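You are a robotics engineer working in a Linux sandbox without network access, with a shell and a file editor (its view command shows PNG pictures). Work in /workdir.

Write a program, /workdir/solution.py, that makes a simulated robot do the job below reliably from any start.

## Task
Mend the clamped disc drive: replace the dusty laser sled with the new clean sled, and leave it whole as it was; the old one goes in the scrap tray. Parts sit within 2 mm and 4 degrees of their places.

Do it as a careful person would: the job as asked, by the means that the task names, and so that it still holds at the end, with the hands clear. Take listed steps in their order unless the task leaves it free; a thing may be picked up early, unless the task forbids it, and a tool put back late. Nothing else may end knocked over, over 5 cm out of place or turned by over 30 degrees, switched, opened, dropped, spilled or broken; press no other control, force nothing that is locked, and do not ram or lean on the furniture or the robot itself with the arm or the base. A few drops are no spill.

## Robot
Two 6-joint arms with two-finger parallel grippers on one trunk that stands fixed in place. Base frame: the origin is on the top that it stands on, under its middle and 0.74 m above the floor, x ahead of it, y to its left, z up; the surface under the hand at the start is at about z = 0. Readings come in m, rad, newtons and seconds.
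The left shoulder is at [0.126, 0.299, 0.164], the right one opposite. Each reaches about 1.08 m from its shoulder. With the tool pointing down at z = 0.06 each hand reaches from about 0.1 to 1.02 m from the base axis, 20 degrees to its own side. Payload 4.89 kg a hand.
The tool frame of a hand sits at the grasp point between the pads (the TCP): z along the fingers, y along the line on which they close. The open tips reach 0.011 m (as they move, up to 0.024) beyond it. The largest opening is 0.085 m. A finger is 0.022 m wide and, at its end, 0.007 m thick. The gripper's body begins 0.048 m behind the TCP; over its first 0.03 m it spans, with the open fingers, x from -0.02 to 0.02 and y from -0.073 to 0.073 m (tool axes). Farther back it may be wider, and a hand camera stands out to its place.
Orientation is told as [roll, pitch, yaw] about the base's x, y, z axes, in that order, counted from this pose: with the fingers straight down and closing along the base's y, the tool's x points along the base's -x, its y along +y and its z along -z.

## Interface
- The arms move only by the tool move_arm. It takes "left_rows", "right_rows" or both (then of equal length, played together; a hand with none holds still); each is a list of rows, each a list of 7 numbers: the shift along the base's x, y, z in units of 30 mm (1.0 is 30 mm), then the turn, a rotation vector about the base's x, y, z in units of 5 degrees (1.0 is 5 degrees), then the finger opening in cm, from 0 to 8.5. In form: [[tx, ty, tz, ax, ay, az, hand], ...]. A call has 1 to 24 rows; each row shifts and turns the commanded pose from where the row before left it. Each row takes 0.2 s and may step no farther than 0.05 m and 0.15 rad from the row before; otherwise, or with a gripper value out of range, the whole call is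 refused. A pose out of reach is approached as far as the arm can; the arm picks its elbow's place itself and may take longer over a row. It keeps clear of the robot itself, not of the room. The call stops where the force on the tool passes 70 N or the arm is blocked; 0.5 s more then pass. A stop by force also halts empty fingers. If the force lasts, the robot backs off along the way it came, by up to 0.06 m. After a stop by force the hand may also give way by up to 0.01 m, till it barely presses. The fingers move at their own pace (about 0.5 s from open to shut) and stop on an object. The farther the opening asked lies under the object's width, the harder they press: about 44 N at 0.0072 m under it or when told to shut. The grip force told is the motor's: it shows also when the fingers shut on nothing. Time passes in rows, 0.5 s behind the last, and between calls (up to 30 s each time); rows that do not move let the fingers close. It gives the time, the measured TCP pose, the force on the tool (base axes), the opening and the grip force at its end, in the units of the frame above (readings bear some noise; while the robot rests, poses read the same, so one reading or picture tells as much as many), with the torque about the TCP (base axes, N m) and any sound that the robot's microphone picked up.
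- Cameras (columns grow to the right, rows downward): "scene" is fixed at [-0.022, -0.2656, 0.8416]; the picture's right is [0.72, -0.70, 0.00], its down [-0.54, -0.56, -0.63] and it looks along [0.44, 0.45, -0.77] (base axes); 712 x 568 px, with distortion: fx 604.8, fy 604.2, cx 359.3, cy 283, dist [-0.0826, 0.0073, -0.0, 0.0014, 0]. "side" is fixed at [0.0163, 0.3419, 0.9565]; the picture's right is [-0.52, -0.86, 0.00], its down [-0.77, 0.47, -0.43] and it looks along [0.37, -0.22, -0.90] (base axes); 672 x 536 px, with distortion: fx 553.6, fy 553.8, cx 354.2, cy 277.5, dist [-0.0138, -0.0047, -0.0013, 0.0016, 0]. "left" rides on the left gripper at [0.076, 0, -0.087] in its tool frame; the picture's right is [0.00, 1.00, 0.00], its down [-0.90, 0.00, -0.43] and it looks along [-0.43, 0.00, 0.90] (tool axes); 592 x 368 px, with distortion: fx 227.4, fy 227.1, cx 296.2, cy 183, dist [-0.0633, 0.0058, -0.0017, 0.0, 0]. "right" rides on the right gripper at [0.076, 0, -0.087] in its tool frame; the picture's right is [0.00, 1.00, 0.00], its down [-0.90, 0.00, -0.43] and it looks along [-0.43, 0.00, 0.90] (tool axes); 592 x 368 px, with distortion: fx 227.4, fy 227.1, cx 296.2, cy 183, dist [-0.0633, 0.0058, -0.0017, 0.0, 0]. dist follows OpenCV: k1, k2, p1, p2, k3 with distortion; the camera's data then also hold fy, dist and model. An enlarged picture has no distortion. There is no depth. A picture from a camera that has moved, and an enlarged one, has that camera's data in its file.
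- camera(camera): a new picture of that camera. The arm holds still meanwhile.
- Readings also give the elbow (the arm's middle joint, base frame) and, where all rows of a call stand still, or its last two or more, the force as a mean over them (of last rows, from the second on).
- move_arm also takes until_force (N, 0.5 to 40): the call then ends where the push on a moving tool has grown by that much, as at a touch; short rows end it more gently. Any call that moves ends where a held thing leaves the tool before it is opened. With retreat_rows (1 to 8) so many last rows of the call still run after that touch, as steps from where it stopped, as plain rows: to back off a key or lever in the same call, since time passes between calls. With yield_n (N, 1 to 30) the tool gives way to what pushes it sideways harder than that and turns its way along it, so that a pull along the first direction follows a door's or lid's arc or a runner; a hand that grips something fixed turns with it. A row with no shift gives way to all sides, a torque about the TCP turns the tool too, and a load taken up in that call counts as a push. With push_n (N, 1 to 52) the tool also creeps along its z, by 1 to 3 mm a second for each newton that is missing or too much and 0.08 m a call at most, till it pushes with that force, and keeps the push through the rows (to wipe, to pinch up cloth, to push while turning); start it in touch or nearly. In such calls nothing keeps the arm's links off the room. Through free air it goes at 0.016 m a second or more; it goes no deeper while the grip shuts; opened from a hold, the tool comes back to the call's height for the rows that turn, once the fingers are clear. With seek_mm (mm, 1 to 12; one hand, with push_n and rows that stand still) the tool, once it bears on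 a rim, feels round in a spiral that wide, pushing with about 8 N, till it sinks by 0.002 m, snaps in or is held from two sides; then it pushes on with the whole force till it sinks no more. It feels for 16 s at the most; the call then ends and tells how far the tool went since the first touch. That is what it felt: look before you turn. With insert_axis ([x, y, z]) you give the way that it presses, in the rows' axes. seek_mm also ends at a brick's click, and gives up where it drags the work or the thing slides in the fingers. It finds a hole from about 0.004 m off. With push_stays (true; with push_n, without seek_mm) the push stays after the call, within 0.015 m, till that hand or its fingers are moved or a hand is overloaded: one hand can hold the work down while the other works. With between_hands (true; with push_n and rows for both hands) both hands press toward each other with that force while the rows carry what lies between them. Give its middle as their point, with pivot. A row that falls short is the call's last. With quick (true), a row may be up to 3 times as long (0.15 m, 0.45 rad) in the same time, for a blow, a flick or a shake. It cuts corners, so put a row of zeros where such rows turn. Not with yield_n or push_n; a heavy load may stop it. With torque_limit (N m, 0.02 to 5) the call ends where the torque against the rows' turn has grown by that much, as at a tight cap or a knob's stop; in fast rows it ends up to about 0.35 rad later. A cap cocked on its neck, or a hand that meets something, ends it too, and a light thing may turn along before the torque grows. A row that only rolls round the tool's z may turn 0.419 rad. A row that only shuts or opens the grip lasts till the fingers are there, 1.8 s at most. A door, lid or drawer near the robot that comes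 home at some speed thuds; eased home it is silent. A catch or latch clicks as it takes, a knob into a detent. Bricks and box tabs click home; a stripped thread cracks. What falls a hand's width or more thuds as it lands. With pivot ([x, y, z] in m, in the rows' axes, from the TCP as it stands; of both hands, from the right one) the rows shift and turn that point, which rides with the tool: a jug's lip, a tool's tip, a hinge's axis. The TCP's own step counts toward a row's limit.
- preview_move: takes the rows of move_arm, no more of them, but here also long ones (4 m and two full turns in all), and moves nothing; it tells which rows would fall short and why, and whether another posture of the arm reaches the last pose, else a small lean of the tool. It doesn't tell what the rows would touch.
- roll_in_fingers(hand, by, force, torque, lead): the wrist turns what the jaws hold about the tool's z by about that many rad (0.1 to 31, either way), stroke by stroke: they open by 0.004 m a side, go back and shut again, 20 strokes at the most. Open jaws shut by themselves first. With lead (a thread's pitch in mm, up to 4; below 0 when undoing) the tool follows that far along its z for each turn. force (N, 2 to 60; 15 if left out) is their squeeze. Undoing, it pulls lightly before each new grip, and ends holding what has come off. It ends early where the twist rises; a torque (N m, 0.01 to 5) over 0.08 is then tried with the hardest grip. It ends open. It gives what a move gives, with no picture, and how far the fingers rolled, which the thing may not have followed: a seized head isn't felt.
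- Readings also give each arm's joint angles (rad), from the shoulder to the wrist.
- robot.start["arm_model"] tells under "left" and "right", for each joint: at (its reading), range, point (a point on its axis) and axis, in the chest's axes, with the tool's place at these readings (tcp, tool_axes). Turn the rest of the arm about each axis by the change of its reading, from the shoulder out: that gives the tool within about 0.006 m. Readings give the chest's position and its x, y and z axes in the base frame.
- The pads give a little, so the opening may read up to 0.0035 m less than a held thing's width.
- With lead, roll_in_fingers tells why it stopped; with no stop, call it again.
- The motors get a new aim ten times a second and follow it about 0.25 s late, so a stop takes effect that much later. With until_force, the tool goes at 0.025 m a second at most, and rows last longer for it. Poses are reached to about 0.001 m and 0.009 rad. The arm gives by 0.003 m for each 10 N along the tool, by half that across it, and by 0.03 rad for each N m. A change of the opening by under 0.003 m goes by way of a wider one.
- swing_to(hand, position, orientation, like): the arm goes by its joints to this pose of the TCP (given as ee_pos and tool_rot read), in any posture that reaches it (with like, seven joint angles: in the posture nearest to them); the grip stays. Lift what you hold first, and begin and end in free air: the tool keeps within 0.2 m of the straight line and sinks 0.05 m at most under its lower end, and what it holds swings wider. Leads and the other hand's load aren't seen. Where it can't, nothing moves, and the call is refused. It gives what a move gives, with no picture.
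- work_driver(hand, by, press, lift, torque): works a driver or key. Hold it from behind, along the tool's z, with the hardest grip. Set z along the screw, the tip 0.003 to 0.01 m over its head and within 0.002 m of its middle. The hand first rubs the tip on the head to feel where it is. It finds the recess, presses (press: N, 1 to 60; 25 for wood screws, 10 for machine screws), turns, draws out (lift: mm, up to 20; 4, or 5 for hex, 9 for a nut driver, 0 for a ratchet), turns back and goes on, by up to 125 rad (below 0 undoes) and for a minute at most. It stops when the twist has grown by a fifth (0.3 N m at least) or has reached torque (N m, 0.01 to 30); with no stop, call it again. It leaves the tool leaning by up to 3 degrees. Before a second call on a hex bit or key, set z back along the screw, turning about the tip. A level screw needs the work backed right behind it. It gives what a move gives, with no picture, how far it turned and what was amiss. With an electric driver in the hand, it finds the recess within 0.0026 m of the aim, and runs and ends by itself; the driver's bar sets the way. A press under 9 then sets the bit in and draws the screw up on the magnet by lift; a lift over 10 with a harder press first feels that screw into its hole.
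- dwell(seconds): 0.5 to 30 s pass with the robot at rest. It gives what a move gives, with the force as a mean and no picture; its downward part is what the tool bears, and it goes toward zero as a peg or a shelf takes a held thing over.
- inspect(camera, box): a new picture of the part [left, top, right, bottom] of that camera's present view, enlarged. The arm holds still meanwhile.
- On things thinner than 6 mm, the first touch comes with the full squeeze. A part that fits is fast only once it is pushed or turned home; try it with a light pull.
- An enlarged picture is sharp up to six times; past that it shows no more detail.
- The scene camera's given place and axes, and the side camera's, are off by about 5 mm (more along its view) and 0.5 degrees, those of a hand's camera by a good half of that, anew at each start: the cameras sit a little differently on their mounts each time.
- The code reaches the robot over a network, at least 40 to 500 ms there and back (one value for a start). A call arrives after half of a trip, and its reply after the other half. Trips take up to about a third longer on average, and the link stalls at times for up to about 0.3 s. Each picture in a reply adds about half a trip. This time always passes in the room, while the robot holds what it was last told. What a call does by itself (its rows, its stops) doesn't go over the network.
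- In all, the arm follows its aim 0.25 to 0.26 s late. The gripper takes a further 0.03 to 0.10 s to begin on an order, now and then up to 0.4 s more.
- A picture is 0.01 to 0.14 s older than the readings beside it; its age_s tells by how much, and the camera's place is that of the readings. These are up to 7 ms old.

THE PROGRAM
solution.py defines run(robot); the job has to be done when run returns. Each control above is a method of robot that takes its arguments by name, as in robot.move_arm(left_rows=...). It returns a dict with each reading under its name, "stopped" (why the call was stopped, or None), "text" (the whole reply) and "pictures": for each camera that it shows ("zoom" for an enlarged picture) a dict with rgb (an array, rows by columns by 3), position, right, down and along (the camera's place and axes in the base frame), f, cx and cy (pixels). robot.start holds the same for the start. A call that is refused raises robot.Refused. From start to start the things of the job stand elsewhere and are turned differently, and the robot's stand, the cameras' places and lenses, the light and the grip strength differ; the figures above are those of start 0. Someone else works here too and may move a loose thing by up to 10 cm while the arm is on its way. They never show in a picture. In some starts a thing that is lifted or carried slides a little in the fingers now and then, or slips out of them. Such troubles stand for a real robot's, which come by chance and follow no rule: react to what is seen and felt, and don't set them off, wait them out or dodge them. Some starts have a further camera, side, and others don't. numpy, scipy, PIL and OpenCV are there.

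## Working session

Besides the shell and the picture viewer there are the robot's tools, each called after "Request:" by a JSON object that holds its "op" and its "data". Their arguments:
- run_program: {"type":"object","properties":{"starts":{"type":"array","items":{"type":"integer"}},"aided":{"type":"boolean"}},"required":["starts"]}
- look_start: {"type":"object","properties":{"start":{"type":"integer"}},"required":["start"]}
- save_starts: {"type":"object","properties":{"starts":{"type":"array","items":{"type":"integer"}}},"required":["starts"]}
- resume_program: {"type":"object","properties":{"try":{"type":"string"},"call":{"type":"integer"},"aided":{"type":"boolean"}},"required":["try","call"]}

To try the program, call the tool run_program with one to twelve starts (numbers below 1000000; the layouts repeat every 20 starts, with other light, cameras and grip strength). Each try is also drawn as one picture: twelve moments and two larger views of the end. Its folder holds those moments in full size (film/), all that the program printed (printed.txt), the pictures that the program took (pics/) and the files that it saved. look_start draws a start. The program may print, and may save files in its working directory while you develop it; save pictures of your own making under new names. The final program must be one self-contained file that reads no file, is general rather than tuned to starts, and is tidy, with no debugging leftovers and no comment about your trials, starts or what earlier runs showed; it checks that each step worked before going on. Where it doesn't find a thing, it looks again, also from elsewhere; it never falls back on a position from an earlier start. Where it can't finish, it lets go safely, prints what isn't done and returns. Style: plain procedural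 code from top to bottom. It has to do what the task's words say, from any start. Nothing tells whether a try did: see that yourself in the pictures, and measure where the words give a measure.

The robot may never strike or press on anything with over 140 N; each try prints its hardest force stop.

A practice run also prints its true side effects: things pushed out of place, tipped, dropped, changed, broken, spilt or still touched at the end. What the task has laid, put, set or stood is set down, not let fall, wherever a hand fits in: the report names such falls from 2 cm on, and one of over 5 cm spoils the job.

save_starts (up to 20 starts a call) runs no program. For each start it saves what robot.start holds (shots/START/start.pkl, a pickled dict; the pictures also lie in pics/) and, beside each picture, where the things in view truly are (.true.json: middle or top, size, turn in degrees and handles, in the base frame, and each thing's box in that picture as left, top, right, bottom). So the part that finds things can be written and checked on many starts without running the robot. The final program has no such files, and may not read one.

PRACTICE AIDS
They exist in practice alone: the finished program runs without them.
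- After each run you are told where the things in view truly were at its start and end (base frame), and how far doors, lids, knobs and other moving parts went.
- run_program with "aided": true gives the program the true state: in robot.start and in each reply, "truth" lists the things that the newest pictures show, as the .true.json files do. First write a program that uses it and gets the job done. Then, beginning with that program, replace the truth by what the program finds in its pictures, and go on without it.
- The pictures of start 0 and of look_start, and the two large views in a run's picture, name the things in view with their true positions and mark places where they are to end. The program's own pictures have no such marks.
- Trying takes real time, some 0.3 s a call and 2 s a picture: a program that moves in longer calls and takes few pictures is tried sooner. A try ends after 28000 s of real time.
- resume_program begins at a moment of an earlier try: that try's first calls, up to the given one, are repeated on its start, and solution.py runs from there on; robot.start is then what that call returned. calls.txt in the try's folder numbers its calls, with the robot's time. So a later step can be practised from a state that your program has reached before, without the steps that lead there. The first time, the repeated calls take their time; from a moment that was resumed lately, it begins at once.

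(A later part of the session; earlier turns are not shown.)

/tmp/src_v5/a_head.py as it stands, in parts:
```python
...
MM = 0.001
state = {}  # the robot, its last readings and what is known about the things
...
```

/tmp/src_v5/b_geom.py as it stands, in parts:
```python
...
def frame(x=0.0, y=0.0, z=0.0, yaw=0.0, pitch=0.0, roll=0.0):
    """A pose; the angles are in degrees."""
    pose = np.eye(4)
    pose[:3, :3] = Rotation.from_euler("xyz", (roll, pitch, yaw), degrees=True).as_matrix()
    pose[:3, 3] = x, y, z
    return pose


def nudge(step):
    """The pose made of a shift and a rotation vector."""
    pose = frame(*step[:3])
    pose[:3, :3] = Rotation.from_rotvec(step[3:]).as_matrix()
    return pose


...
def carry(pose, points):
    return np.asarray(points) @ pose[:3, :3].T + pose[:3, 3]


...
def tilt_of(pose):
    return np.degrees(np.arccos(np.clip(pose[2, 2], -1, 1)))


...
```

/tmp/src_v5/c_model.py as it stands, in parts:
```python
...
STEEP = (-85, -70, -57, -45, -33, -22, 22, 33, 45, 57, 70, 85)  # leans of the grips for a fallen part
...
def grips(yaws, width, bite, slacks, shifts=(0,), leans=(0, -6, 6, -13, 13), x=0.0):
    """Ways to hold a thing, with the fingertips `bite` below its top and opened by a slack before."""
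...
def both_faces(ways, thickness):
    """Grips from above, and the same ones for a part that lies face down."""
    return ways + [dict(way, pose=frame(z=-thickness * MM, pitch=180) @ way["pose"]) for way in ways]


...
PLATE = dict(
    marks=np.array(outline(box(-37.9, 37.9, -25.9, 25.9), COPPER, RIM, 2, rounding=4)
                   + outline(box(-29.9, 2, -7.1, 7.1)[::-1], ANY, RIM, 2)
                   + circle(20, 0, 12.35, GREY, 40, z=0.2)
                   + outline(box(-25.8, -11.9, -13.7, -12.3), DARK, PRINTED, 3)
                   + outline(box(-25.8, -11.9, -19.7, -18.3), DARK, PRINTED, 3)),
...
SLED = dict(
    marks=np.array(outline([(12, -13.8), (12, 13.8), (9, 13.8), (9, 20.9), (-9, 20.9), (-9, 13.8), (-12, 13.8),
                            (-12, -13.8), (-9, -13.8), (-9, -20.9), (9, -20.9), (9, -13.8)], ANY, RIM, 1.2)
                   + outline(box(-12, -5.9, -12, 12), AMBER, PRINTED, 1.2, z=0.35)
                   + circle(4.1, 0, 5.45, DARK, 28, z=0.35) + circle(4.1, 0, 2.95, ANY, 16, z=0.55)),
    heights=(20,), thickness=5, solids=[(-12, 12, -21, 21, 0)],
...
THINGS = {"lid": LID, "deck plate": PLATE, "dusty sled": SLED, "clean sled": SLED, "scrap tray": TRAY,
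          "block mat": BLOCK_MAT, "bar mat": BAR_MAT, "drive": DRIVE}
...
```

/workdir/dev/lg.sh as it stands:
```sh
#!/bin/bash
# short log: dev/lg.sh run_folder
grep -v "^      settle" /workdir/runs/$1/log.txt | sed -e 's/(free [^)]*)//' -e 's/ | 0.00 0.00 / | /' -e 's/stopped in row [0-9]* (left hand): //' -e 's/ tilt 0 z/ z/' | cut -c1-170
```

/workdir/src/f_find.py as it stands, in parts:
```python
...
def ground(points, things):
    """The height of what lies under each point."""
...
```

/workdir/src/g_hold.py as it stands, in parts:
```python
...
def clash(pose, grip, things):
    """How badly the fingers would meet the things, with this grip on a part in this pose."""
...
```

```bash
cd /workdir; cat src/e_arm.py src/f_find.py
```

```text
# ---------------------------------------------------------------- the arm

YAW_LIMIT = 105  # degrees that the wrist turns either way, all over the table


def hand_pose(reply, side="left"):
    return frame(*reply[side + "_ee_pos"], *np.degrees(reply[side + "_tool_rot"])[::-1])


def rows_between(start, goal, opening, stride):
    """Rows for a straight move that turns the wrist by way of its middle position."""
    ends = [np.r_[pose[:3, 3], Rotation.from_matrix(pose[:3, :3]).as_euler("xyz", degrees=True)[::-1]]
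            for pose in (start, goal)]
    change = ends[1] - ends[0]
    count = 1 + int(max(norm(change[:3]) / stride, np.abs(change[3:]).sum() / 8))
    poses = [frame(*values) for values in np.linspace(*ends, count + 1)]
    rows = []
    for before, after in zip(poses, poses[1:]):
        turn = Rotation.from_matrix(after[:3, :3] @ before[:3, :3].T).as_rotvec(degrees=True)
        rows.append(np.r_[(after - before)[:3, 3] / 0.03, turn / 5, opening * 100].tolist())
    return rows


def slipped():
    return state["gap"] < state["width"] - min(4 * MM, state["width"] / 2)


def move(goal, stride=0.04, until_force=None):
    """Move the left hand straight to a pose. Returns whether a touch ended the move."""
    rows = rows_between(state["hand"], goal, state["opening"], stride) + [[0.0] * 6 + [state["opening"] * 100]]
    options = dict(until_force=until_force) if until_force else {}
    start, stopped = state["hand"], None
    while rows and not stopped:
        reply = state["robot"].move_arm(left_rows=rows[:24], **options)
        rows, stopped = rows[24:], reply["stopped"]
        state.update(hand=hand_pose(reply), gap=reply["left_finger_gap"], force=np.array(reply["left_ft_force"]))
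        state["heard"] += [line for line in reply["text"].splitlines() if line.startswith("heard")]
    if state["width"] and slipped():
        gone = (state["hand"] - start)[:3, 3]
        state["lag"] = gone * min(1.0, 4 * stride / (norm(gone) + MM))  # a slip is felt four rows late
        raise Mishap("it slipped out of the fingers")
    if stopped and not until_force:
        raise Mishap("the arm was stopped: " + stopped)
    return bool(stopped)


def settle(goal, stride=0.04):
    """Move to a pose, and correct what the arm misses of it."""
    move(goal, stride)
    if not near(state["hand"], goal, 6 * MM, 3):
        raise Mishap("the hand can't get there")
    for _ in range(8):
        miss = goal[:3, 3] - state["hand"][:3, 3]
        if norm(miss * (1, 1, 0.6)) < 0.5 * MM or norm(state["force"]) > 5:
            break
        move(frame(*0.5 * miss) @ state["hand"])


def set_fingers(opening):
    state.update(opening=opening, width=0.0)
    for _ in range(2):
        move(state["hand"])


def travel_height():
    """The height of the TCP at which the hand, and what it holds, clear all the things."""
    tops = [carry(pose, MM * np.array([x, y, solid[4]]))[2] for name, pose in state["poses"].items()
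            for solid in THINGS[name]["solids"] for x, y in box(*solid[:4])]
    return max(tops, default=state["table"] + 0.06) + 0.01 + state["hang"]


def travel(goal):
    """Go up, across and down to a pose. Returns whether the way down was free."""
    height = travel_height() + 0.05 * max(abs(goal[2, 1]), abs(state["hand"][2, 1]))
    stride = 0.025 if state["width"] else 0.045
    if state["hand"][2, 3] < height - 2 * MM:
        move(raised(state["hand"], height - state["hand"][2, 3]), 0.015)
    move(raised(goal, max(0.0, height - goal[2, 3])), stride)
    return goal[2, 3] >= height or not move(goal, 0.005, until_force=6)


def reachable(hand):
    """Whether the arm reaches a pose, with some room to spare."""
    rows = rows_between(state["hand"], frame(-6 * MM, 0, -4 * MM) @ hand, state["opening"], 1.0)
    return len(rows) <= 24 and "fall short" not in state["robot"].preview_move(left_rows=rows)["text"]


def park_right_arm():
    start = hand_pose(state["robot"].start, "right")
    above = raised(start, max(0.0, 0.34 - start[2, 3]))
    rows = rows_between(start, above, 0.085, 0.045) + rows_between(above, frame(0.45, -0.56, 0.34), 0.085, 0.045)
    for first in range(0, len(rows), 24):
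        stopped = state["robot"].move_arm(right_rows=rows[first:first + 24])["stopped"]
        if stopped:
            raise Unfinished("the right arm was stopped: " + stopped)


# ---------------------------------------------------------------- finding the things

def all_but(name):
    return {other: pose for other, pose in state["poses"].items() if other != name}


def ground(points, things):
    """The height of what lies under each point."""
    heights = np.full(len(points), state["table"])
    for name, pose in things.items():
        local = carry(inv(pose), points)
        x, y, z = local.T / MM
        for x0, x1, y0, y1, top in THINGS[name]["solids"]:
            under = (x > x0) & (x < x1) & (y > y0) & (y < y1) & (tilt_of(pose) < 60)
            heights = np.where(under, np.maximum(heights, points[:, 2] + (top - z) * MM), heights)
    return heights


def room_ahead(height):
    """How far forward the hand may go at a height: the leaflet stands behind the drive."""
    return state["poses"]["drive"][0, 3] + 0.08 + 0.35 * height if "drive" in state["poses"] else np.inf


def on_leaflet(pose):
    """Whether a place lies as far back as the leaflet, whose drawings look like the parts."""
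    x, y, _ = (pose - state["poses"].get("drive", pose))[:3, 3]
    return x > 0.145 and y < 0.12


def vantage(name, pose, aside=0.0, yaw=0.0, height=None):
    """A pose of the hand from which its camera sees all of a thing, clear of the fingers."""
    height = max(height or 0.06 + radius_of(THINGS[name]["marks"]), travel_height() + 0.01 - pose[2, 3])
    behind, _, above = state["bracket"][:3, 3]
    hand = frame(*pose[:3, 3], yaw) @ frame(-behind - 0.25 * (height + above), aside * (height + above), height)
    hand[0, 3] = min(hand[0, 3], room_ahead(hand[2, 3]) + (-0.015 if yaw else 0.035))
    return hand


def measure(name, guess):
    """Look at a thing from two sides and note its pose. Returns whether it was there."""
    marks, views, poses = THINGS[name]["marks"], [], []
    for aside, span, turn in ((-0.22, 0.025, 180), (0.22, 0.01, 8)):
        travel(vantage(name, guess, aside))
        views.append(photograph(marks, guess, span))
        guess = spot(views[-1], name, guess, span, turn)
        if guess is None:
            return False
        poses.append(guess)
    pose, quality = fit(views, marks, poses, FREE, (0.7, 1.0, 0.6))
    if tilt_of(pose) < max(1.2, np.degrees(1.2 * MM / radius_of(marks))):
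        pose, quality = fit(views, marks, [levelled(pose)] * 2, LEVEL, (0.7, 0.6))
    agreed = quality > 0.4 and all(near(pose, single, 0.006, 6) for single in poses)
    if agreed:
        state["poses"][name] = pose
    return agreed


def sight(name, lookout):
    """Search a whole picture for a thing that lies flat. Returns its rough pose, or None."""
    travel(lookout)
    thing, view = THINGS[name], make_view(state["robot"].camera(camera="left")["pictures"]["left"])
    x, y, z = eye(view)
    found = [entry for height in thing["heights"]
             for entry in search(view, thing["marks"], frame(x + 0.3 * z, y, state["table"] + height * MM), z, 180)]
    for score, guess in best_few(found, 3):
        if score > 0.65:
            pose = spot(photograph(thing["marks"], guess, 0.015), name, guess, 0.015, 180)
            if pose is not None and -0.02 < pose[2, 3] - state["table"] < 0.07 and not on_leaflet(pose):
                return pose
    return None


def rate_fallen(name, views, start):
    """Fit a part from a start. Returns a score, whether the fit is convincing, and the pose."""
    marks, others = THINGS[name]["edges"], all_but(name)
    pose, quality = fit(views, marks, [start] * len(views), FREE, (radius_of(marks) / MM / 8, 2.0, 1.0, 0.6))
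    points = carry(pose, marks[:, :3])
    possible = (-0.012 < np.min(points[:, 2] - ground(points, others)) < 0.007 and not on_leaflet(pose)
                and not any(near(pose, others[other], 0.008, 360) for other in others if "sled" in other))
    # Print has edges everywhere, so it counts only how much better the marks hit than they do a little off.
    offsets = 1.6 * MM * np.array([(1, 1, 1), (-1, -1, 1), (1, -1, -1), (-1, 1, -1)])
    clarity = possible * (quality - np.mean([hits_of(views, marks, pose @ frame(*off))[0] for off in offsets]))
    return clarity * hits_of(views, marks, pose)[1], quality > 0.58 and clarity > 0.26, pose


def measure_fallen(name, guess):
    """Look round a place from five sides for a part that lies anyhow. Returns whether its pose could be noted."""
    if "edges" not in THINGS[name]:
        return False
    marks, depth, views = THINGS[name]["edges"], THINGS[name]["thickness"] * MM, []
    for aside, yaw in ((0.5, -90), (0.5, 0), (-0.5, 0), (-0.5, 90), (0.4, 90)):
        travel(vantage(name, guess, aside, yaw, 0.15))
        views.append(photograph(marks, guess, 0.065))
    found = [rate_fallen(name, views, start) for _, start in search_space(views, marks, guess[:3, 3], 0.065)]
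    best = max(found, key=lambda entry: entry[0])[2]
    found += [rate_fallen(name, views, best @ turn)
              for turn in (frame(yaw=180), frame(z=-depth, roll=180), frame(z=-depth, pitch=180))]
    _, convincing, pose = max(found, key=lambda entry: entry[0])
    if convincing:
        state["poses"][name] = pose
    return convincing


def searches(name):
    """Look for a thing where it was, round there and all over the table. Yields whether each look found it."""
    def confirm(guess):
        return guess is not None and (tilt_of(guess) > 30 and measure_fallen(name, guess) or measure(name, guess))

    last_seen = state["poses"].get(name)
    if last_seen is not None:
        yield confirm(last_seen)
        x, y = last_seen[:2, 3]
        for yaw in (0, -80, 80):
            yield confirm(sight(name, frame(min(x, 0.48), y, state["table"] + 0.22, yaw)))
        yield measure_fallen(name, last_seen)
    for x, yaw in ((0.38, 0), (0.27, 0), (0.46, 0), (0.36, -80), (0.36, 80)):
        for y in sorted((-0.15, 0.18, 0.5), key=lambda y: abs(y - state["hand"][1, 3])):
            yield confirm(sight(name, frame(x, y, state["table"] + 0.29, yaw)))
    if last_seen is not None:
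        for x, y in ((0, 0.1), (0, -0.1), (0.09, 0.05), (0.09, -0.05), (-0.07, 0.05), (-0.07, -0.05)):
            yield measure_fallen(name, frame(x, y) @ last_seen)


def find(name):
    """A thing's present pose."""
    if not any(searches(name)):
        raise Hidden(f"the {name} is nowhere to be seen")
    return state["poses"][name]


def calibrate():
    """Work out how the camera sits on the hand from views of the shut lid; the lid gives the drive's pose."""
    lid, views, poses = find("lid"), [], []
    middle = frame(*lid[:3, 3])
    for yaw, lean, aside, height in ((90, -20, 0, 0.15), (90, 0, -0.3, 0.07), (0, 0, 0, 0.07), (0, 25, 0, 0.15),
                                     (0, -25, 0, 0.1), (-90, 0, 0.3, 0.07), (-90, 20, 0, 0.15)):
        travel(middle @ frame(roll=lean) @ inv(middle) @ vantage("lid", lid, aside, yaw, height))
        view = photograph(LID["marks"], lid, 0.015)
        pose = spot(view, "lid", lid, 0.015, 8)
        if pose is not None:
            views.append(view)
            poses.append(pose)
    if len(views) < 4:
        raise Mishap("the lid shows in too few pictures")
    lid, quality = fit(views, LID["marks"], poses, FREE, (0.7, 1.5, 1.0, 0.6), calibrate=True)
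    if quality < 0.6 or tilt_of(lid) > 2:
        raise Mishap("the pictures of the lid don't agree")
    state["poses"]["lid"] = state["poses"]["drive"] = levelled(lid)
    state["table"] = lid[2, 3] - LID["heights"][0] * MM
```

```bash
cd /workdir; cat src/g_hold.py src/h_job.py; cat dev/debug.py
```

```text
# ---------------------------------------------------------------- picking up and setting down

def clash(pose, grip, things):
    """How badly the fingers would meet the things, with this grip on a part in this pose."""
    hand = pose @ grip["pose"]
    if abs(yaw_of(hand)) > YAW_LIMIT or tilt_of(hand) > 58:
        return np.inf
    points = carry(hand, [(x * MM, side * y, rise * MM - tip_depth(grip["width"]))
                          for margin in (0.5, 1.5, 3.0)
                          for rise, half_width, thickness in ((0, 11, 7), (15, 11, 12), (32, 20, 36))
                          for x, y, side in product(
                              np.linspace(-half_width - margin, half_width + margin, 9),
                              np.linspace(grip["width"] / 2 + MM, grip["opening"] / 2 + (thickness + margin) * MM, 6),
                              (-1, 1))])
    overlaps = (ground(points, things) - points[:, 2]).reshape(3, -1).max(1)
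    body = carry(hand, [(x, y, z) for x, z in ((-0.092, 0.076), (-0.05, 0.05), (0.05, 0.05), (0.06, 0.12))
                        for y in (-0.05, -0.025, 0, 0.025, 0.05)])
    x, _, z = carry(hand, (0, 0, 0.2))
    inward = state["shoulder"][:2] - hand[:2, 3]
    wrist = hand[2, 3] + 0.24 * hand[2, 2] - 0.1 * hand[:2, 2] @ inward / norm(inward)
    struck = sum([overlaps[0] > 5 * MM, np.any(ground(body, things) > body[:, 2]),
                  x > max(room_ahead(z), hand[0, 3] + 0.01), wrist < state["table"] + 0.115])
    failures = sum(0.7 * near(hand, failed, 2.5 * MM, 5) + 0.3 * near(hand, failed, 0.012, 15)
                   for failed in state["failed"])
    squeeze = np.clip((overlaps - MM) / (2 * MM), 0, 2) @ (4.0, 0.4, 0.2)
    return squeeze + 20 * struck + failures + (tilt_of(hand) / 35) ** 2


def rest_of(name):
    """The place on the mats where a part is laid aside."""
    mat, place = RESTS[name]
    return levelled(state["poses"][mat]) @ place


def hindrance(lid):
    """How badly the lid, in this pose, keeps the fingers from the ears of the clean sled."""
    sled = state["poses"]["clean sled"]
    sled = frame(*carry(sled, (0, 0, -2.5 * MM)), yaw_of(sled)) @ frame(z=2.5 * MM)
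    return min(grip["cost"] + clash(sled, grip, {"lid": lid})
               for grip in SLED["grips"] if grip["width"] > 0.04 and tilt_of(grip["pose"]) < 1)


def plan(name, goals):
    """The best grip, and where to take a part with it: to a goal or, to change the grip, to its rest."""
    if name == "clean sled" and hindrance(state["poses"]["lid"]) > 2:
        raise Hidden("the lid is in the way of the clean sled")
    pose, others, options = state["poses"][name], all_but(name), []
    rests = [(2 + detour, rest_of(name) @ attitude) for detour, attitude in THINGS[name]["attitudes"]]
    places = goals + [(detour, rest) for detour, rest in rests if not near(pose, rest, 5 * MM, 30)]
    for grip in THINGS[name]["grips"]:
        hand = pose @ grip["pose"]
        cost = grip["cost"] + abs(yaw_of(hand)) / 1000 + clash(pose, grip, others)
        if cost < np.inf:
            options += [(cost + detour + clash(place, grip, others), grip, place) for detour, place in places]
    for cost, grip, place in sorted(options, key=lambda option: option[0]):
        if cost < np.inf and reachable(pose @ grip["pose"]) and reachable(place @ grip["pose"]):
            return grip, place
    raise Unfinished(f"there is no way to take hold of the {name}")


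def descend(poses, force):
    """Go to each pose in turn, feeling the way. Returns whether the way was free."""
    for pose in poses:
        if move(pose, 2 * MM, until_force=force):
            return False
        settle(pose)
    return True


def pick_up(name, grip):
    """Grip a part and lift it."""
    thing, pose = THINGS[name], state["poses"][name]
    state["opening"] = grip["opening"]
    state["failed"].append(pose @ grip["pose"])  # until the grip holds
    if not travel(pose @ grip["pose"] @ frame(z=0.02)):
        raise Mishap("the hand met something on the way down")
    view = photograph(thing["marks"], pose, 0.008)
    if tilt_of(grip["pose"]) < 20 and tilt_of(pose) < 30:
        pose, quality = fit([view], thing["marks"], [pose], FLAT)
    else:
        quality = fit([view], thing.get("edges", thing["marks"]), [pose], FREE / 50)[1]
    if quality < 0.5:
        raise Mishap("it is no longer where it was")
    hand = pose @ grip["pose"]

    # The fingers lengthen as they close, so they first feel how much room there is under them.
    room = tip_depth(grip["width"]) - tip_depth(grip["opening"]) + 0.7 * MM
    if descend([hand @ frame(z=0.008), hand], 4):
        move(hand @ frame(z=-room - 1.3 * MM), MM, until_force=3)
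    lacking = max(0.0, room + (inv(hand) @ state["hand"])[2, 3])
    if lacking > 0.44 * thing["thickness"] * MM:
        raise Mishap("the fingers met something on the way down")
    hand = hand @ frame(z=lacking)
    settle(hand)
    set_fingers(max(0.0, grip["width"] - 0.009))
    if abs(state["gap"] - grip["width"]) > min(3 * MM, grip["width"] / 2):
        raise Mishap("the fingers didn't close on it")
    del state["poses"][name]
    state["failed"].pop()
    state.update(width=grip["width"], held=inv(hand) @ pose, lag=np.zeros(3))
    move(raised(state["hand"], 0.009), 0.003)


def look_in_hand(name):
    """Note how a held part sits in the hand now. The picture only tells that of a part gripped from above."""
    if tilt_of(state["held"]) > 20:
        return
    marks, expected = THINGS[name]["marks"], state["hand"] @ state["held"]
    view = photograph(marks, expected, 0.008)
    fits = [fit([view], marks, [raised(expected, -slide * MM)], FREE, (3.0, 2.0, 1.0, 0.6)) for slide in (0, 4, 8, 12)]
    pose, quality = max(fits, key=lambda entry: entry[1] - 10 * norm((entry[0] - expected)[:3, 3]))
    if quality < 0.7:
        pose = spot(view, name, expected, 0.015, 15)
    if pose is not None:
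        state["held"] = inv(view["hand"]) @ pose


def set_down(name, place):
    """Lower a held part until it bears. Returns whether it came all the way down."""
    in_drive = near(place, state["poses"]["drive"] @ SEATS[name], MM, 1)
    slant = max(norm(pose[:2, 2]) for pose in (place, state["hand"] @ state["held"]))
    state["hang"] = (norm(state["held"][:3, 3]) + THINGS[name]["thickness"] * MM
                     + (0.1 + slant) * radius_of(THINGS[name]["marks"]))
    for _ in range(3):
        hand = place @ inv(state["held"])
        travel(raised(hand, max(0.012, travel_height() - hand[2, 3])))
        look_in_hand(name)
        if move(raised(place @ inv(state["held"]), 0.01), 0.005, until_force=6):
            continue
        look_in_hand(name)
        hand = place @ inv(state["held"])
        state["heard"] = []
        if descend([raised(hand, 0.005), raised(hand, 1.5 * MM)], 5):
            move(raised(state["hand"], -0.008), MM, until_force=5)
        above = state["hand"][2, 3] - hand[2, 3]
        if name == "lid" and in_drive:
            if press_home(hand):
                return True
        elif above < (2 if in_drive else 6) * MM:
            settle(raised(hand, above + 0.2 * MM))
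            return True
    return False


def press_home(hand):
    """Push the lid down by its tab. Returns whether it snapped in."""
    for _ in range(14):
        state["latched"] = any("snap" in sound for sound in state["heard"])
        if state["latched"] or state["force"][2] > (7 if state["hand"][2, 3] - hand[2, 3] > 2.5 * MM else 22):
            break
        move(raised(state["hand"], -MM))
    return state["latched"]


def let_go(opening):
    """Lower what the fingers still hold until it bears, open them and take the hand up."""
    loaded = state["width"] and not state["borne"] and not slipped()
    state["width"] = 0.0
    if loaded:
        move(raised(state["hand"], state["table"] + 0.015 - state["hand"][2, 3]), 2 * MM, until_force=4)
    set_fingers(opening)
    move(raised(state["hand"], 0.02), 0.007)
    state.update(opening=0.085, hang=0.025, borne=False)


def resting(name):
    """Where the part that was held is likely to come to rest."""
    pose = frame(*-state["lag"]) @ state["hand"] @ state["held"]
    height = ground(pose[None, :3, 3], all_but(name))[0] + THINGS[name]["thickness"] * MM
    return pose if state["borne"] else frame(*pose[:2, 3], height, yaw_of(pose))


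def shift(name, goals):
    """Try once to move a part to one of its goals. Returns False if it fell, or wouldn't go down there."""
    grip, place = plan(name, goals)
    origin, went_down = state["poses"][name], True
    try:
        pick_up(name, grip)
        went_down = set_down(name, place)
        if not went_down:
            print(f"{name}: it doesn't go all the way down")
            state["failed"].append(place @ grip["pose"])
        state["borne"] = went_down or set_down(name, origin)
    except Mishap as mishap:
        print(f"{name}: {mishap}")
        went_down = name in state["poses"]
    if name not in state["poses"]:
        state["poses"][name] = resting(name)
    let_go(grip["opening"])
    return went_down


def bring(name, goals, arrived):
    """Move a part until a look shows that it has arrived. Returns False if it falls or won't go down."""
    for _ in range(20):
        try:
            if arrived(find(name)):
                return True
            if not shift(name, goals()):
                return False
        except Mishap as mishap:
            print(f"{name}: {mishap}")
    raise Unfinished(f"the {name} doesn't get to its place")


# ---------------------------------------------------------------- the job

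def survey():
    """Find the drive and all the things round it."""
    for _ in range(3):
        try:
            calibrate()
            for name in ("scrap tray", "bar mat", "block mat", "clean sled"):
                find(name)
            return
        except Mishap as mishap:
            print(f"looking round: {mishap}")
    raise Unfinished("the things couldn't be measured")


def lay_aside(name):
    """Put a part on its rest."""
    rest = rest_of(name)
    state["poses"].setdefault(name, state["poses"]["drive"] @ SEATS[name])
    if not any(bring(name, lambda: [(0, rest)], lambda pose: near(pose, rest, 0.008, 12)) for _ in range(8)):
        raise Unfinished(f"the {name} won't lie on its rest")


def scrap(name):
    """Put a part in the scrap tray."""
    def goals():
        x, y, z = (state["poses"]["scrap tray"] @ IN_TRAY)[:3, 3]
        return [(8 * ahead + detour / 20, frame(x + ahead, y, z) @ attitude)
                for ahead in (0.0, 0.012, 0.024) for detour, attitude in THINGS[name]["attitudes"]]

    def inside(pose):
        points = carry(inv(find("scrap tray") @ IN_TRAY) @ pose, THINGS[name]["edges"][:, :3])
        return np.all(np.abs(points[:, :2]) < (0.063, 0.048)) and points[:, 2].min() < 0.0

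    state["poses"].setdefault(name, state["poses"]["drive"] @ SEATS[name])
    if not any(bring(name, goals, inside) for _ in range(8)):
        raise Unfinished(f"the {name} won't go in the scrap tray")


def sled_shows_in_window():
    """Whether the window of the seated deck plate shows the sled in its seat."""
    marks = SLED["marks"][np.abs(SLED["marks"][:, 1]) < 4.5 * MM]
    place = state["poses"]["drive"] @ SEATS["clean sled"]
    travel(vantage("clean sled", place))
    pose, quality = fit([photograph(marks, place, 0.012)], marks, [place], FLAT * (1, 1, 1, 1, 1, 0.05))
    return quality > 0.5 and near(pose, place, 1.5 * MM, 4)


def seat(name, beneath=()):
    """Put a part into its seat in the drive. If it won't go in, see to the parts beneath it again."""
    def seated(pose):
        return (near(pose, place, 1.4 * MM, 3) and abs(pose[2, 3] - place[2, 3]) < 1.1 * MM
                and (name != "lid" or state["latched"]))

    place = state["poses"]["drive"] @ SEATS[name]
    for _ in range(8):
        if bring(name, lambda: [(0, place)], seated) and (name != "deck plate" or sled_shows_in_window()):
            miss = inv(place) @ state["poses"][name]
            print(f"The {name} sits {norm(miss[:3, 3]) / MM:.1f} mm and {turn_of(miss):.1f} degrees from its place.")
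            return
        if beneath:
            lay_aside(name)
            seat(beneath[0], beneath[1:])
    raise Unfinished(f"the {name} won't go into its seat")


def take_off_lid():
    """Lay the lid on its block; but first put the clean sled on its stand, if it lies too near."""
    if hindrance(rest_of("lid")) > 0.25:
        lay_aside("clean sled")
    lay_aside("lid")


def fit_clean_sled():
    """Seat the clean sled. If it has got under the lid's rim, the lid goes back on the drive for a while."""
    try:
        seat("clean sled")
    except Hidden as reason:
        if near(levelled(state["poses"]["clean sled"]), state["poses"]["drive"], 0.1, 360):
            raise
        print(f"Moving the lid: {reason}.")
        seat("lid")
        lay_aside("clean sled")
        lay_aside("lid")
        seat("clean sled")


def mend(to_do):
    park_right_arm()
    survey()
    take_off_lid()
    to_do.remove("take off the lid")
    lay_aside("deck plate")
    to_do.remove("take out the deck plate")
    scrap("dusty sled")
    to_do.remove("scrap the dusty sled")
    fit_clean_sled()
    to_do.remove("fit the clean sled")
    seat("deck plate", ["clean sled"])
    to_do.remove("put back the deck plate")
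    seat("lid", ["deck plate", "clean sled"])
    to_do[:] = ["make sure that the dusty sled is still in the tray"]
    scrap("dusty sled")


def run(robot):
    hand, lens = hand_pose(robot.start), lens_of(robot.start["pictures"]["left"])
    state.update(robot=robot, hand=hand, gap=robot.start["left_finger_gap"], opening=0.085, width=0.0, hang=0.025,
                 borne=False, failed=[], heard=[], latched=False, lens=lens, bracket=inv(hand) @ lens["camera"],
                 mount=np.eye(4), table=0.0, poses={}, shoulder=robot.start["arm_model"]["left"]["point"][0])
    to_do = ["take off the lid", "take out the deck plate", "scrap the dusty sled", "fit the clean sled",
             "put back the deck plate", "shut the lid"]
    try:
        mend(to_do)
        print("The drive is mended, and the dusty sled lies in the scrap tray.")
    except (Unfinished, Mishap, robot.Refused) as reason:
        print(f"Stopped: {reason}. Not done: {'; '.join(to_do)}.")
    try:
        if state["width"]:
            let_go(state["width"] + 0.012)
        move(raised(state["hand"], 0.25 - state["hand"][2, 3]))
    except (Mishap, robot.Refused) as reason:
        print(f"The hand couldn't be drawn back: {reason}.")


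# ---- development hooks
import pickle, time, os, warnings
warnings.simplefilter("ignore")
def ps(p):
    e=Rotation.from_matrix(p[:3,:3]).as_euler('xyz',degrees=True)
    return '%.2f %.2f %.2f | %.2f %.2f %.2f'%(*(p[:3,3]*1e3),*e)
DBG=dict(n=0,call=0,truth=[],t=0)
TRUE={'lid':'taped drive lid','deck plate':'deck plate','dusty sled':'dusty laser sled','clean sled':'clean sled','scrap tray':'scrap tray'}
def tr(name):
    for t in DBG['truth'] or []:
        if t['name']==TRUE.get(name): return '  TRUE %s yaw %s tilt %s z %s'%(t['centre'][:2],t['yaw']+90,t['tilt'],t['foot_top_z'])
    return ''
DROP,MAXDROPS={'clean sled':0.75,'dusty sled':0.6,'deck plate':0.2,'lid':0.0},6
RNG=np.random.default_rng()
class Proxy:
    def __init__(s,r): s.r=r; s.start=r.start; s.Refused=r.Refused
    def __getattr__(s,k):
        def f(**a):
            rows=a.get('left_rows')
            if k=='move_arm' and DROP and state['width'] and rows and len(rows)>3 and np.hypot(*rows[0][:2])>0.3 and RNG.random()<DROP[DBG['name']] and DBG.get('drops',0)<MAXDROPS:
                i=RNG.integers(0,len(rows)-2); w=min(8.5,state['width']*100+1.2)
                s.r.move_arm(left_rows=rows[:i]+[r[:6]+[w] for r in rows[i:i+5]])
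                s.r.dwell(seconds=0.5)
                out=s.r.move_arm(left_rows=[[0.0]*6+[rows[0][6]]]*3); DBG['call']+=2; DBG['drops']=DBG.get('drops',0)+1
                out['stopped']='TEST DROP'
            else: out=getattr(s.r,k)(**a)
            DBG['call']+=1
            if 'truth' in out: DBG['truth']=out['truth']
            if 'time_s' in out: DBG['t']=out['time_s']
            if k=='move_arm':
                snd=[l for l in out['text'].splitlines() if l.startswith('heard')]
                if out['stopped'] or snd or np.abs(out['left_ft_force']).max()>3.5:
                    print('    #%d'%DBG['call'],out['left_ee_pos'],'F',out['left_ft_force'],'gap',out['left_finger_gap'],snd,(out['stopped'] or '')[:95].replace('the force on the tool changed by as much as was asked; the comman','TOUCH'))
            elif k=='preview_move':
                DBG['pv']=DBG.get('pv',0)+1
            else:
                DBG['n']+=1; pic=list(out['pictures'].values())[0]
                pickle.dump(dict(pic=pic,gap=state['gap'],mount=state['mount'],bracket=state['bracket'],truth=out.get('truth')),open('p%03d.pkl'%DBG['n'],'wb'))
            return out
        return f
def hook(name,after,before=None):
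    old=globals()[name]
    def new(*a,**k):
        if before: before(*a,**k)
        r=old(*a,**k); after(r,*a,**k); return r
    globals()[name]=new
def _fit(r,views,marks,poses,play,*a,**k):
    DBG['q']=r[1]; DBG.setdefault('qs',[]).append((len(views),r[1],r[0],play is FREE))
hook('fit',_fit)
def qs():
    out=' '.join('%s%.2f'%('J' if n>1 else '',q) for n,q,p,f in DBG.get('qs',[])); DBG['qs']=[]; return 'q '+out
def _measure(r,name,guess):
    free=[p for n,q,p,f in DBG.get('qs',[]) if n>1 and f]
    print('  measure',name,'p%d'%DBG['n'],ps(state['poses'][name]) if r else 'FAILED',('(free %s)'%ps(free[-1]).split(' ',2)[2] if free else ''),qs(),tr(name))
hook('measure',_measure)
hook('sight',lambda r,name,*a:print('  sight',name,'p%d'%DBG['n'],None if r is None else ps(r),qs()))
hook('measure_fallen',lambda r,name,*a:print('  fallen',name,'p%d'%DBG['n'],ps(state['poses'][name])+' T%d'%tilt_of(state['poses'][name]) if r else 'FAILED',tr(name),'\n     ',qs()))
hook('sled_shows_in_window',lambda r:print('  window p%d'%DBG['n'],r,ps(inv(state['poses']['drive']@SEATS['clean sled'])@DBG['qs'][-1][2]),qs(),tr('clean sled')))
hook('calibrate',lambda r:print('CAL',ps(state['poses']['drive']),' mount',ps(state['mount']),qs(),tr('lid')))
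hook('plan',lambda r,name,*a:print('PLAN',name,'t',DBG['t'],'#%d'%DBG['call'],'pv',DBG.pop('pv',0),'hand',ps(state['poses'][name]@r[0]['pose']).split('|')[1],'->',ps(r[1]@r[0]['pose']).split('|')[1],round(r[0]['opening']*1e3),'to',ps(r[1])))
hook('pick_up',lambda r,name,g:print('  picked p%d'%DBG['n'],'gap',state['gap'],'lacking %.1f'%(-1e3*(state['held']@g['pose'])[2,3]*-1),qs()))
def _inhand(r,name):
    held=DBG['held']
    print('  in hand p%d'%DBG['n'],'LOST' if state['held'] is held else 'change '+ps(inv(held)@state['held']),qs(),tr(name))
hook('look_in_hand',_inhand,lambda name:DBG.update(held=state['held']))
hook('set_down',lambda r,name,goal:print('  set down',r,'miss',ps(inv(goal)@state['hand']@state['held'])))
hook('pick_up',lambda *a:None,lambda name,g:DBG.update(name=name))
_run=run
def run(robot):
    t=time.process_time()
    import sys,io
    real=sys.stdout; log=open('log.txt','w',buffering=1); sys.stdout=log
    try: _run(Proxy(robot))
    finally: sys.stdout=real
    for l in open('log.txt'):
        if not l.startswith((' ','PLAN','CAL','The ')): print(l,end='')
    print(' '.join(l.split(' sits ')[1].split(' degrees')[0].replace(' mm and ','/') for l in open('log.txt') if ' sits ' in l), 'MENDED' if 'is mended' in open('log.txt').read() else 'FAILED')
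    print('END t',DBG['t'],'calls',DBG['call'],'pics',DBG['n'],'cpu',round(time.process_time()-t))
```

```bash
cd /workdir; cat dev/show.py; ls runs/024_start9 | head -20; ls runs/024_start9/film; python3 dev/show.py 024_start9 57 58 59 60 61 62
```

```text
import sys
exec(open('/workdir/dev/vis.py').read())
run='/workdir/runs/'+sys.argv[1]
ims=[overlay(loadp(run,int(n)),None,None) for n in sys.argv[2:]]
tile(ims,2)
calls.txt
film
film.png
log.txt
p001.pkl
p002.pkl
p003.pkl
p004.pkl
p005.pkl
p006.pkl
p007.pkl
p008.pkl
p009.pkl
p010.pkl
p011.pkl
p012.pkl
p013.pkl
p014.pkl
p015.pkl
p016.pkl
00_0s.png
01_37s.png
02_87s.png
03_127s.png
04_201s.png
05_277s.png
06_435s.png
07_610s.png
08_770s.png
09_936s.png
10_1156s.png
11_1347s.png
```

View /tmp/m.png

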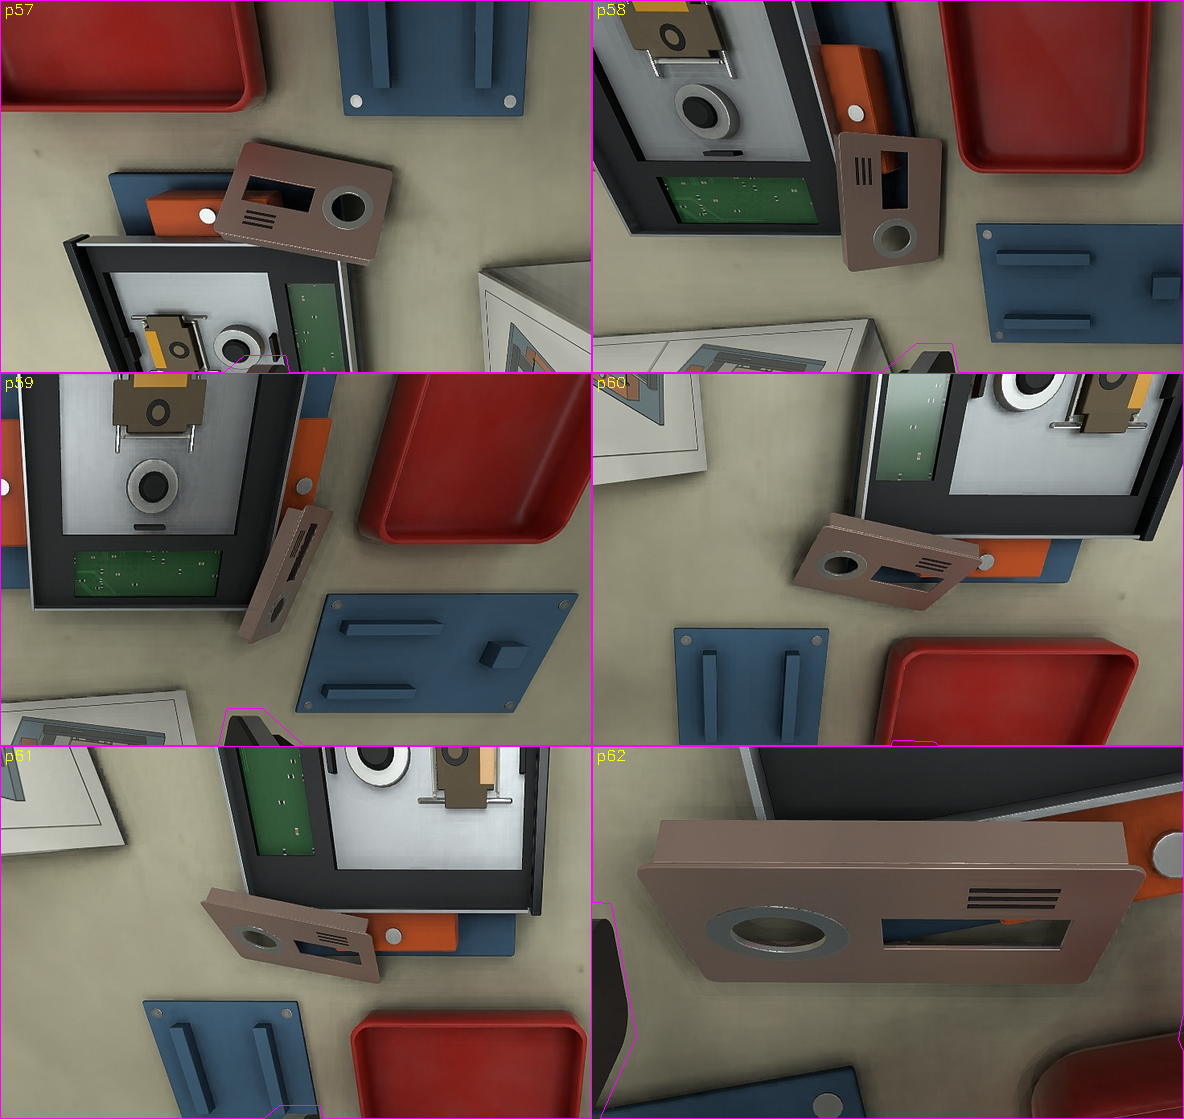

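```bash
cd /workdir; dev/lg.sh 024_start9 | head -24; cat dev/vis.py | head -40; cat dev/build.sh
```

```text
  sight lid p2 352.94 222.41 35.72 | 0.01 -0.04 -0.14 q 1.00
  measure lid p4 353.36 222.08 37.04 | -0.17  q 0.99 0.99 J0.99 J0.99   TRUE [0.356, 0.222] yaw 0.0 z [0.031, 0.054]
CAL 354.96 221.87 35.17 | 0.09  mount 0.51 0.48 2.39 | 0.01 -0.13 -0.33 q 1.00 0.97 0.99 1.00 0.98 0.96 0.95 J0.98   TRUE [0.356, 0.222] yaw 0.0 z [0.031, 0.054]
  sight scrap tray p13 318.92 394.16 23.70 | -0.86 -0.08 -179.80 q 1.00 1.00
  measure scrap tray p15 319.26 394.78 24.17 | 0.09  q 1.00 1.00 1.00 J1.00 J1.00   TRUE [0.32, 0.395] yaw 0.0 z [0.0, 0.025]
  sight bar mat p17 464.15 421.46 2.61 | -0.21 0.27 -0.04 q 1.00 0.53
  measure bar mat p19 464.21 420.87 2.00 | 0.01  q 1.00 0.53 1.00 J1.00 J1.00 
  sight block mat p22 None q 0.42 0.30 0.45 0.32
  sight block mat p24 383.01 -130.47 2.91 | 0.08 0.10 0.04 q 0.53 0.97
  measure block mat p26 382.52 -130.49 2.11 | 0.07  q 0.57 1.00 1.00 J1.00 J1.00 
  sight clean sled p28 341.70 -141.12 7.24 | -2.85 0.27 10.13 q 1.00
  measure clean sled p30 341.71 -140.74 7.43 | 10.25  q 1.00 1.00 J1.00 J1.00   TRUE [0.342, -0.141] yaw 10.0 z [0.003, 0.009]
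  measure clean sled p32 342.01 -140.94 8.22 | 10.23  q 1.00 1.00 J0.72 J0.73   TRUE [0.342, -0.141] yaw 10.0 z [0.003, 0.009]
PLAN clean sled t 70.5 #62 pv 2 hand  0.00 0.00 10.23 ->  0.00 0.00 0.07 54 to 298.67 -90.59 17.41 | 0.07
    #72 [0.3409, -0.1404, 0.0231] F [0.3, -0.1, 0.8] gap 0.0543 [] TOUCH
  picked p33 gap 0.0422 lacking 0.0 q 1.00
    #80 [0.2978, -0.0911, 0.0872] F [-0.6, -0.2, 0.1] gap 0.0329 [] TEST DROP
clean sled: it slipped out of the fingers
  measure clean sled p35 332.63 -133.99 7.98 | -52.20  q 1.00 1.00 J0.92 J0.90   TRUE [0.333, -0.134] yaw -52.0 z [0.003, 0.009]
PLAN clean sled t 108.4 #89 pv 2 hand  0.00 0.00 37.80 ->  0.00 0.00 90.07 35 to 298.67 -90.59 17.41 | 0.07
    #99 [0.3312, -0.1337, 0.0262] F [0.2, -0.8, 0.0] gap 0.0352 [] TOUCH
  picked p36 gap 0.024 lacking 0.0 q 1.00
  in hand p37 change -0.60 -0.50 -0.97 | 0.20 -0.00 0.47 q 1.00 1.00 0.35 0.24   TRUE [0.3, -0.09] yaw 1.0 z [0.066, 0.073]
  in hand p38 change 0.00 -0.03 0.03 | -0.08 0.01 -0.05 q 1.00 0.57 0.45 0.23   TRUE [0.299, -0.089] yaw 0.0 tilt 1 z [0.021, 0.028]
import pickle,sys,glob
for f in sorted(glob.glob('/workdir/src/*.py')): exec(open(f).read())
state.update(mount=np.eye(4),table=0.0,poses={})
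def run_dir(r): return glob.glob('/workdir/runs/%03d_*'%r)[0] if isinstance(r,int) else r
def loadp(run,n,setmount=True):
    d=pickle.load(open(f'{run_dir(run)}/p{n:03d}.pkl','rb'))
    state.update(gap=d['gap'],bracket=d['bracket'])
    if setmount: state['mount']=d['mount']
    v=make_view(d['pic']); v['truth']=d['truth']; v['name']='p%d'%n; v['d']=d
    return v
def overlay(v,marks,pose,sc=1,reach=0.6e-3):
    im=np.uint8(v['rgb'][:,:,::-1]).copy()
    c,_=cv2.findContours(v['free'],cv2.RETR_LIST,cv2.CHAIN_APPROX_NONE); cv2.drawContours(im,c,-1,(255,0,255),1)
    im=cv2.resize(im,None,fx=sc,fy=sc,interpolation=cv2.INTER_CUBIC)
    s=match_edges(v,marks,pose,reach) if marks is not None else None
    if s:
        for p,o in zip(project(v,carry(pose,s['marks'][:,:3]))[0],s['hit']): cv2.circle(im,tuple(np.int32(np.round((p+.5)*sc-.5))),1,(0,255,0) if o else (0,0,255),-1)
    cv2.putText(im,v['name'],(4,14),0,0.5,(0,255,255),1)
    return im
def tile(ims,cols,out='/tmp/m.png'):
    H=max(i.shape[0] for i in ims);W=max(i.shape[1] for i in ims); rows=(len(ims)+cols-1)//cols
    M=np.zeros((rows*H,cols*W,3),np.uint8)
    for k,i in enumerate(ims): M[k//cols*H:k//cols*H+i.shape[0],k%cols*W:k%cols*W+i.shape[1]]=i
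    cv2.imwrite(out,M)
def ps(p): 
    e=Rotation.from_matrix(p[:3,:3]).as_euler('xyz',degrees=True)
    return '%.2f %.2f %.2f | %.2f %.2f %.2f'%(*(p[:3,3]*1e3),*e)
#!/bin/bash
cd /workdir
if [ "$1" = final ]; then cat src/*.py > solution.py; else cat src/*.py dev/debug.py > solution.py; fi
python3 -c "import ast;ast.parse(open('solution.py').read())" && python3 -c "import solution" && wc -l solution.py; rm -rf __pycache__
```

```bash
cd /workdir; cat > dev/t21.py <<'E'
# share of resting poses for which a free grip exists
exec(open('/workdir/dev/vis.py').read())
from scipy.optimize import minimize
import time, multiprocessing as mp
state.update(failed=[],shoulder=np.array([0.126,0.299,0.164]))
P=dict(drive=frame(.355,.222,.035)); P['scrap tray']=frame(.319,.395,.024); P['bar mat']=frame(.464,.421,.002); P['block mat']=frame(.3825,-.1305,.002)
P['lid']=frame(.418,-.131,.017)
state['poses']=dict(P)
def rest(name,seed):
    rng=np.random.default_rng(seed); T=THINGS[name]; th=T['thickness']*MM
    pts=T['edges'][:,:3]+(0,0,th/2)
    a,b=((.335,.222),(.464,.385)) if name=='deck plate' else (((.319,.222),(.319,.395)) if seed%2 else ((.299,-.09),(.319,.222)))
    t=rng.random(); xy=np.array(a)*(1-t)+np.array(b)*t+rng.normal(0,.012,2); yaw=rng.normal(0,25)
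    def h(v):
        R=nudge(np.r_[xy,0,v,0])@frame(yaw=yaw); p=carry(R,pts); return np.max(ground(p,P)-p[:,2])
    r=min((minimize(h,v0,method='Nelder-Mead',options=dict(initial_simplex=v0+np.array([[0,0],[.15,0],[0,.15]]),xatol=1e-3,fatol=1e-5)) for v0 in [rng.normal(0,.1,2)]),key=lambda r:r.fun)
    return nudge(np.r_[xy,r.fun,r.x,0])@frame(yaw=yaw,z=th/2)
def best(name,pose,G):
    c=[g['cost']+clash(pose,g,P) for g in G]; i=int(np.argmin(c)); return c[i]
SETS={'deck plate':{'old':PLATE['grips'],
 'new':both_faces(grips((0,180),width=52,bite=5.3,slacks=(12,7),shifts=(0,-8,8,-16,16))
   +grips((0,180),width=52,bite=13,slacks=(12,),shifts=(0,-12,12,-24,24),leans=STEEP)
   +grips((-90,90),width=76,bite=13,slacks=(8,),shifts=(0,-8,8,-16,16),leans=STEEP),8),
 'new2':both_faces(grips((0,180),width=52,bite=5.3,slacks=(12,7),shifts=(0,-8,8,-16,16,-24,24))
   +grips((-90,90),width=76,bite=5.3,slacks=(8,),shifts=(0,-8,8,-16,16))
   +grips((0,180),width=52,bite=13,slacks=(12,),shifts=(0,-12,12,-24,24),leans=STEEP)
   +grips((-90,90),width=76,bite=13,slacks=(8,),shifts=(0,-8,8,-16,16),leans=STEEP),8)},
 'clean sled':{'old':SLED['grips'],
 'new':both_faces(grips((0, 180), width=42, bite=4, slacks=(12, 7), shifts=(0, -3, 3, -6, 6))
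                     + grips((-90, 90), width=24, bite=3.8, slacks=(11, 6), shifts=(0, -3, 3, -6, 6))
                     + grips((0, 180), width=42, bite=11, slacks=(12,), shifts=(0, -4, 4,-8,8), leans=STEEP)
                     + grips((-90, 90), width=24, bite=11, slacks=(11,), shifts=(0, -5, 5,-10,10), leans=STEEP), 5),
 'new2':both_faces(grips((0, 180), width=42, bite=4, slacks=(12, 7), shifts=(0, -3, 3, -6, 6,-10,10))
                     + grips((-90, 90), width=24, bite=3.8, slacks=(11, 6), shifts=(0, -4, 4, -8, 8,-13,13))
                     + grips((0, 180), width=42, bite=11, slacks=(12,), shifts=(0, -4, 4,-8,8), leans=STEEP)
                     + grips((-90, 90), width=24, bite=11, slacks=(11,), shifts=(0, -5, 5,-10,10,-15,15), leans=STEEP), 5)}}
def job(a):
    name,seed=a; p=rest(name,seed) if seed>=0 else frame(.4028,.3049,.0229,-11.4,-0.1,-45.8)
    return [tilt_of(p),*p[:3,3]*1e3]+[best(name,p,G) for G in SETS[name].values()]
if __name__=='__main__':
  for name in SETS:
    with mp.Pool() as pool: R=np.array(pool.map(job,[(name,s) for s in range(-1 if name=='deck plate' else 0,160)]))
    print(name,[len(g) for g in SETS[name].values()],'first',R[0].round(1))
    for th in (3,6,10,20): print(' cost>',th,(R[:,4:]>th).mean(0).round(3))
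    print(R[R[:,-1]>6].round(1))
E
nproc; time python3 dev/t21.py
```

```text
2
deck plate [488, 680, 860] first [ 45.8 402.8 304.9  22.9   4.2   2.2   1.5]
 cost> 3 [0.062 0.043 0.   ]
 cost> 6 [0.031 0.019 0.   ]
 cost> 10 [0.019 0.006 0.   ]
 cost> 20 [0.012 0.006 0.   ]
[]
clean sled [688, 880, 1136] first [1.240e+01 3.102e+02 1.159e+02 8.300e+00 1.000e-01 1.000e-01 1.000e-01]
 cost> 3 [0.088 0.088 0.069]
 cost> 6 [0.056 0.05  0.031]
 cost> 10 [0.038 0.025 0.019]
 cost> 20 [0.038 0.019 0.012]
[[  0.8 309.4 198.9  34.6   7.2   7.2   7.2]
 [  0.  282.1 383.1   8.4   8.2   8.2   8.2]
 [ 88.5 321.7 338.9  18.2  32.3  32.3  32.3]
 [ 90.  320.2 311.9  18.   31.6  31.6  31.6]
 [ 62.2 322.3 316.7  17.3  31.2  10.5  10.5]]
real	8m7.391s
user	15m27.533s
sys	0m0.234s
```

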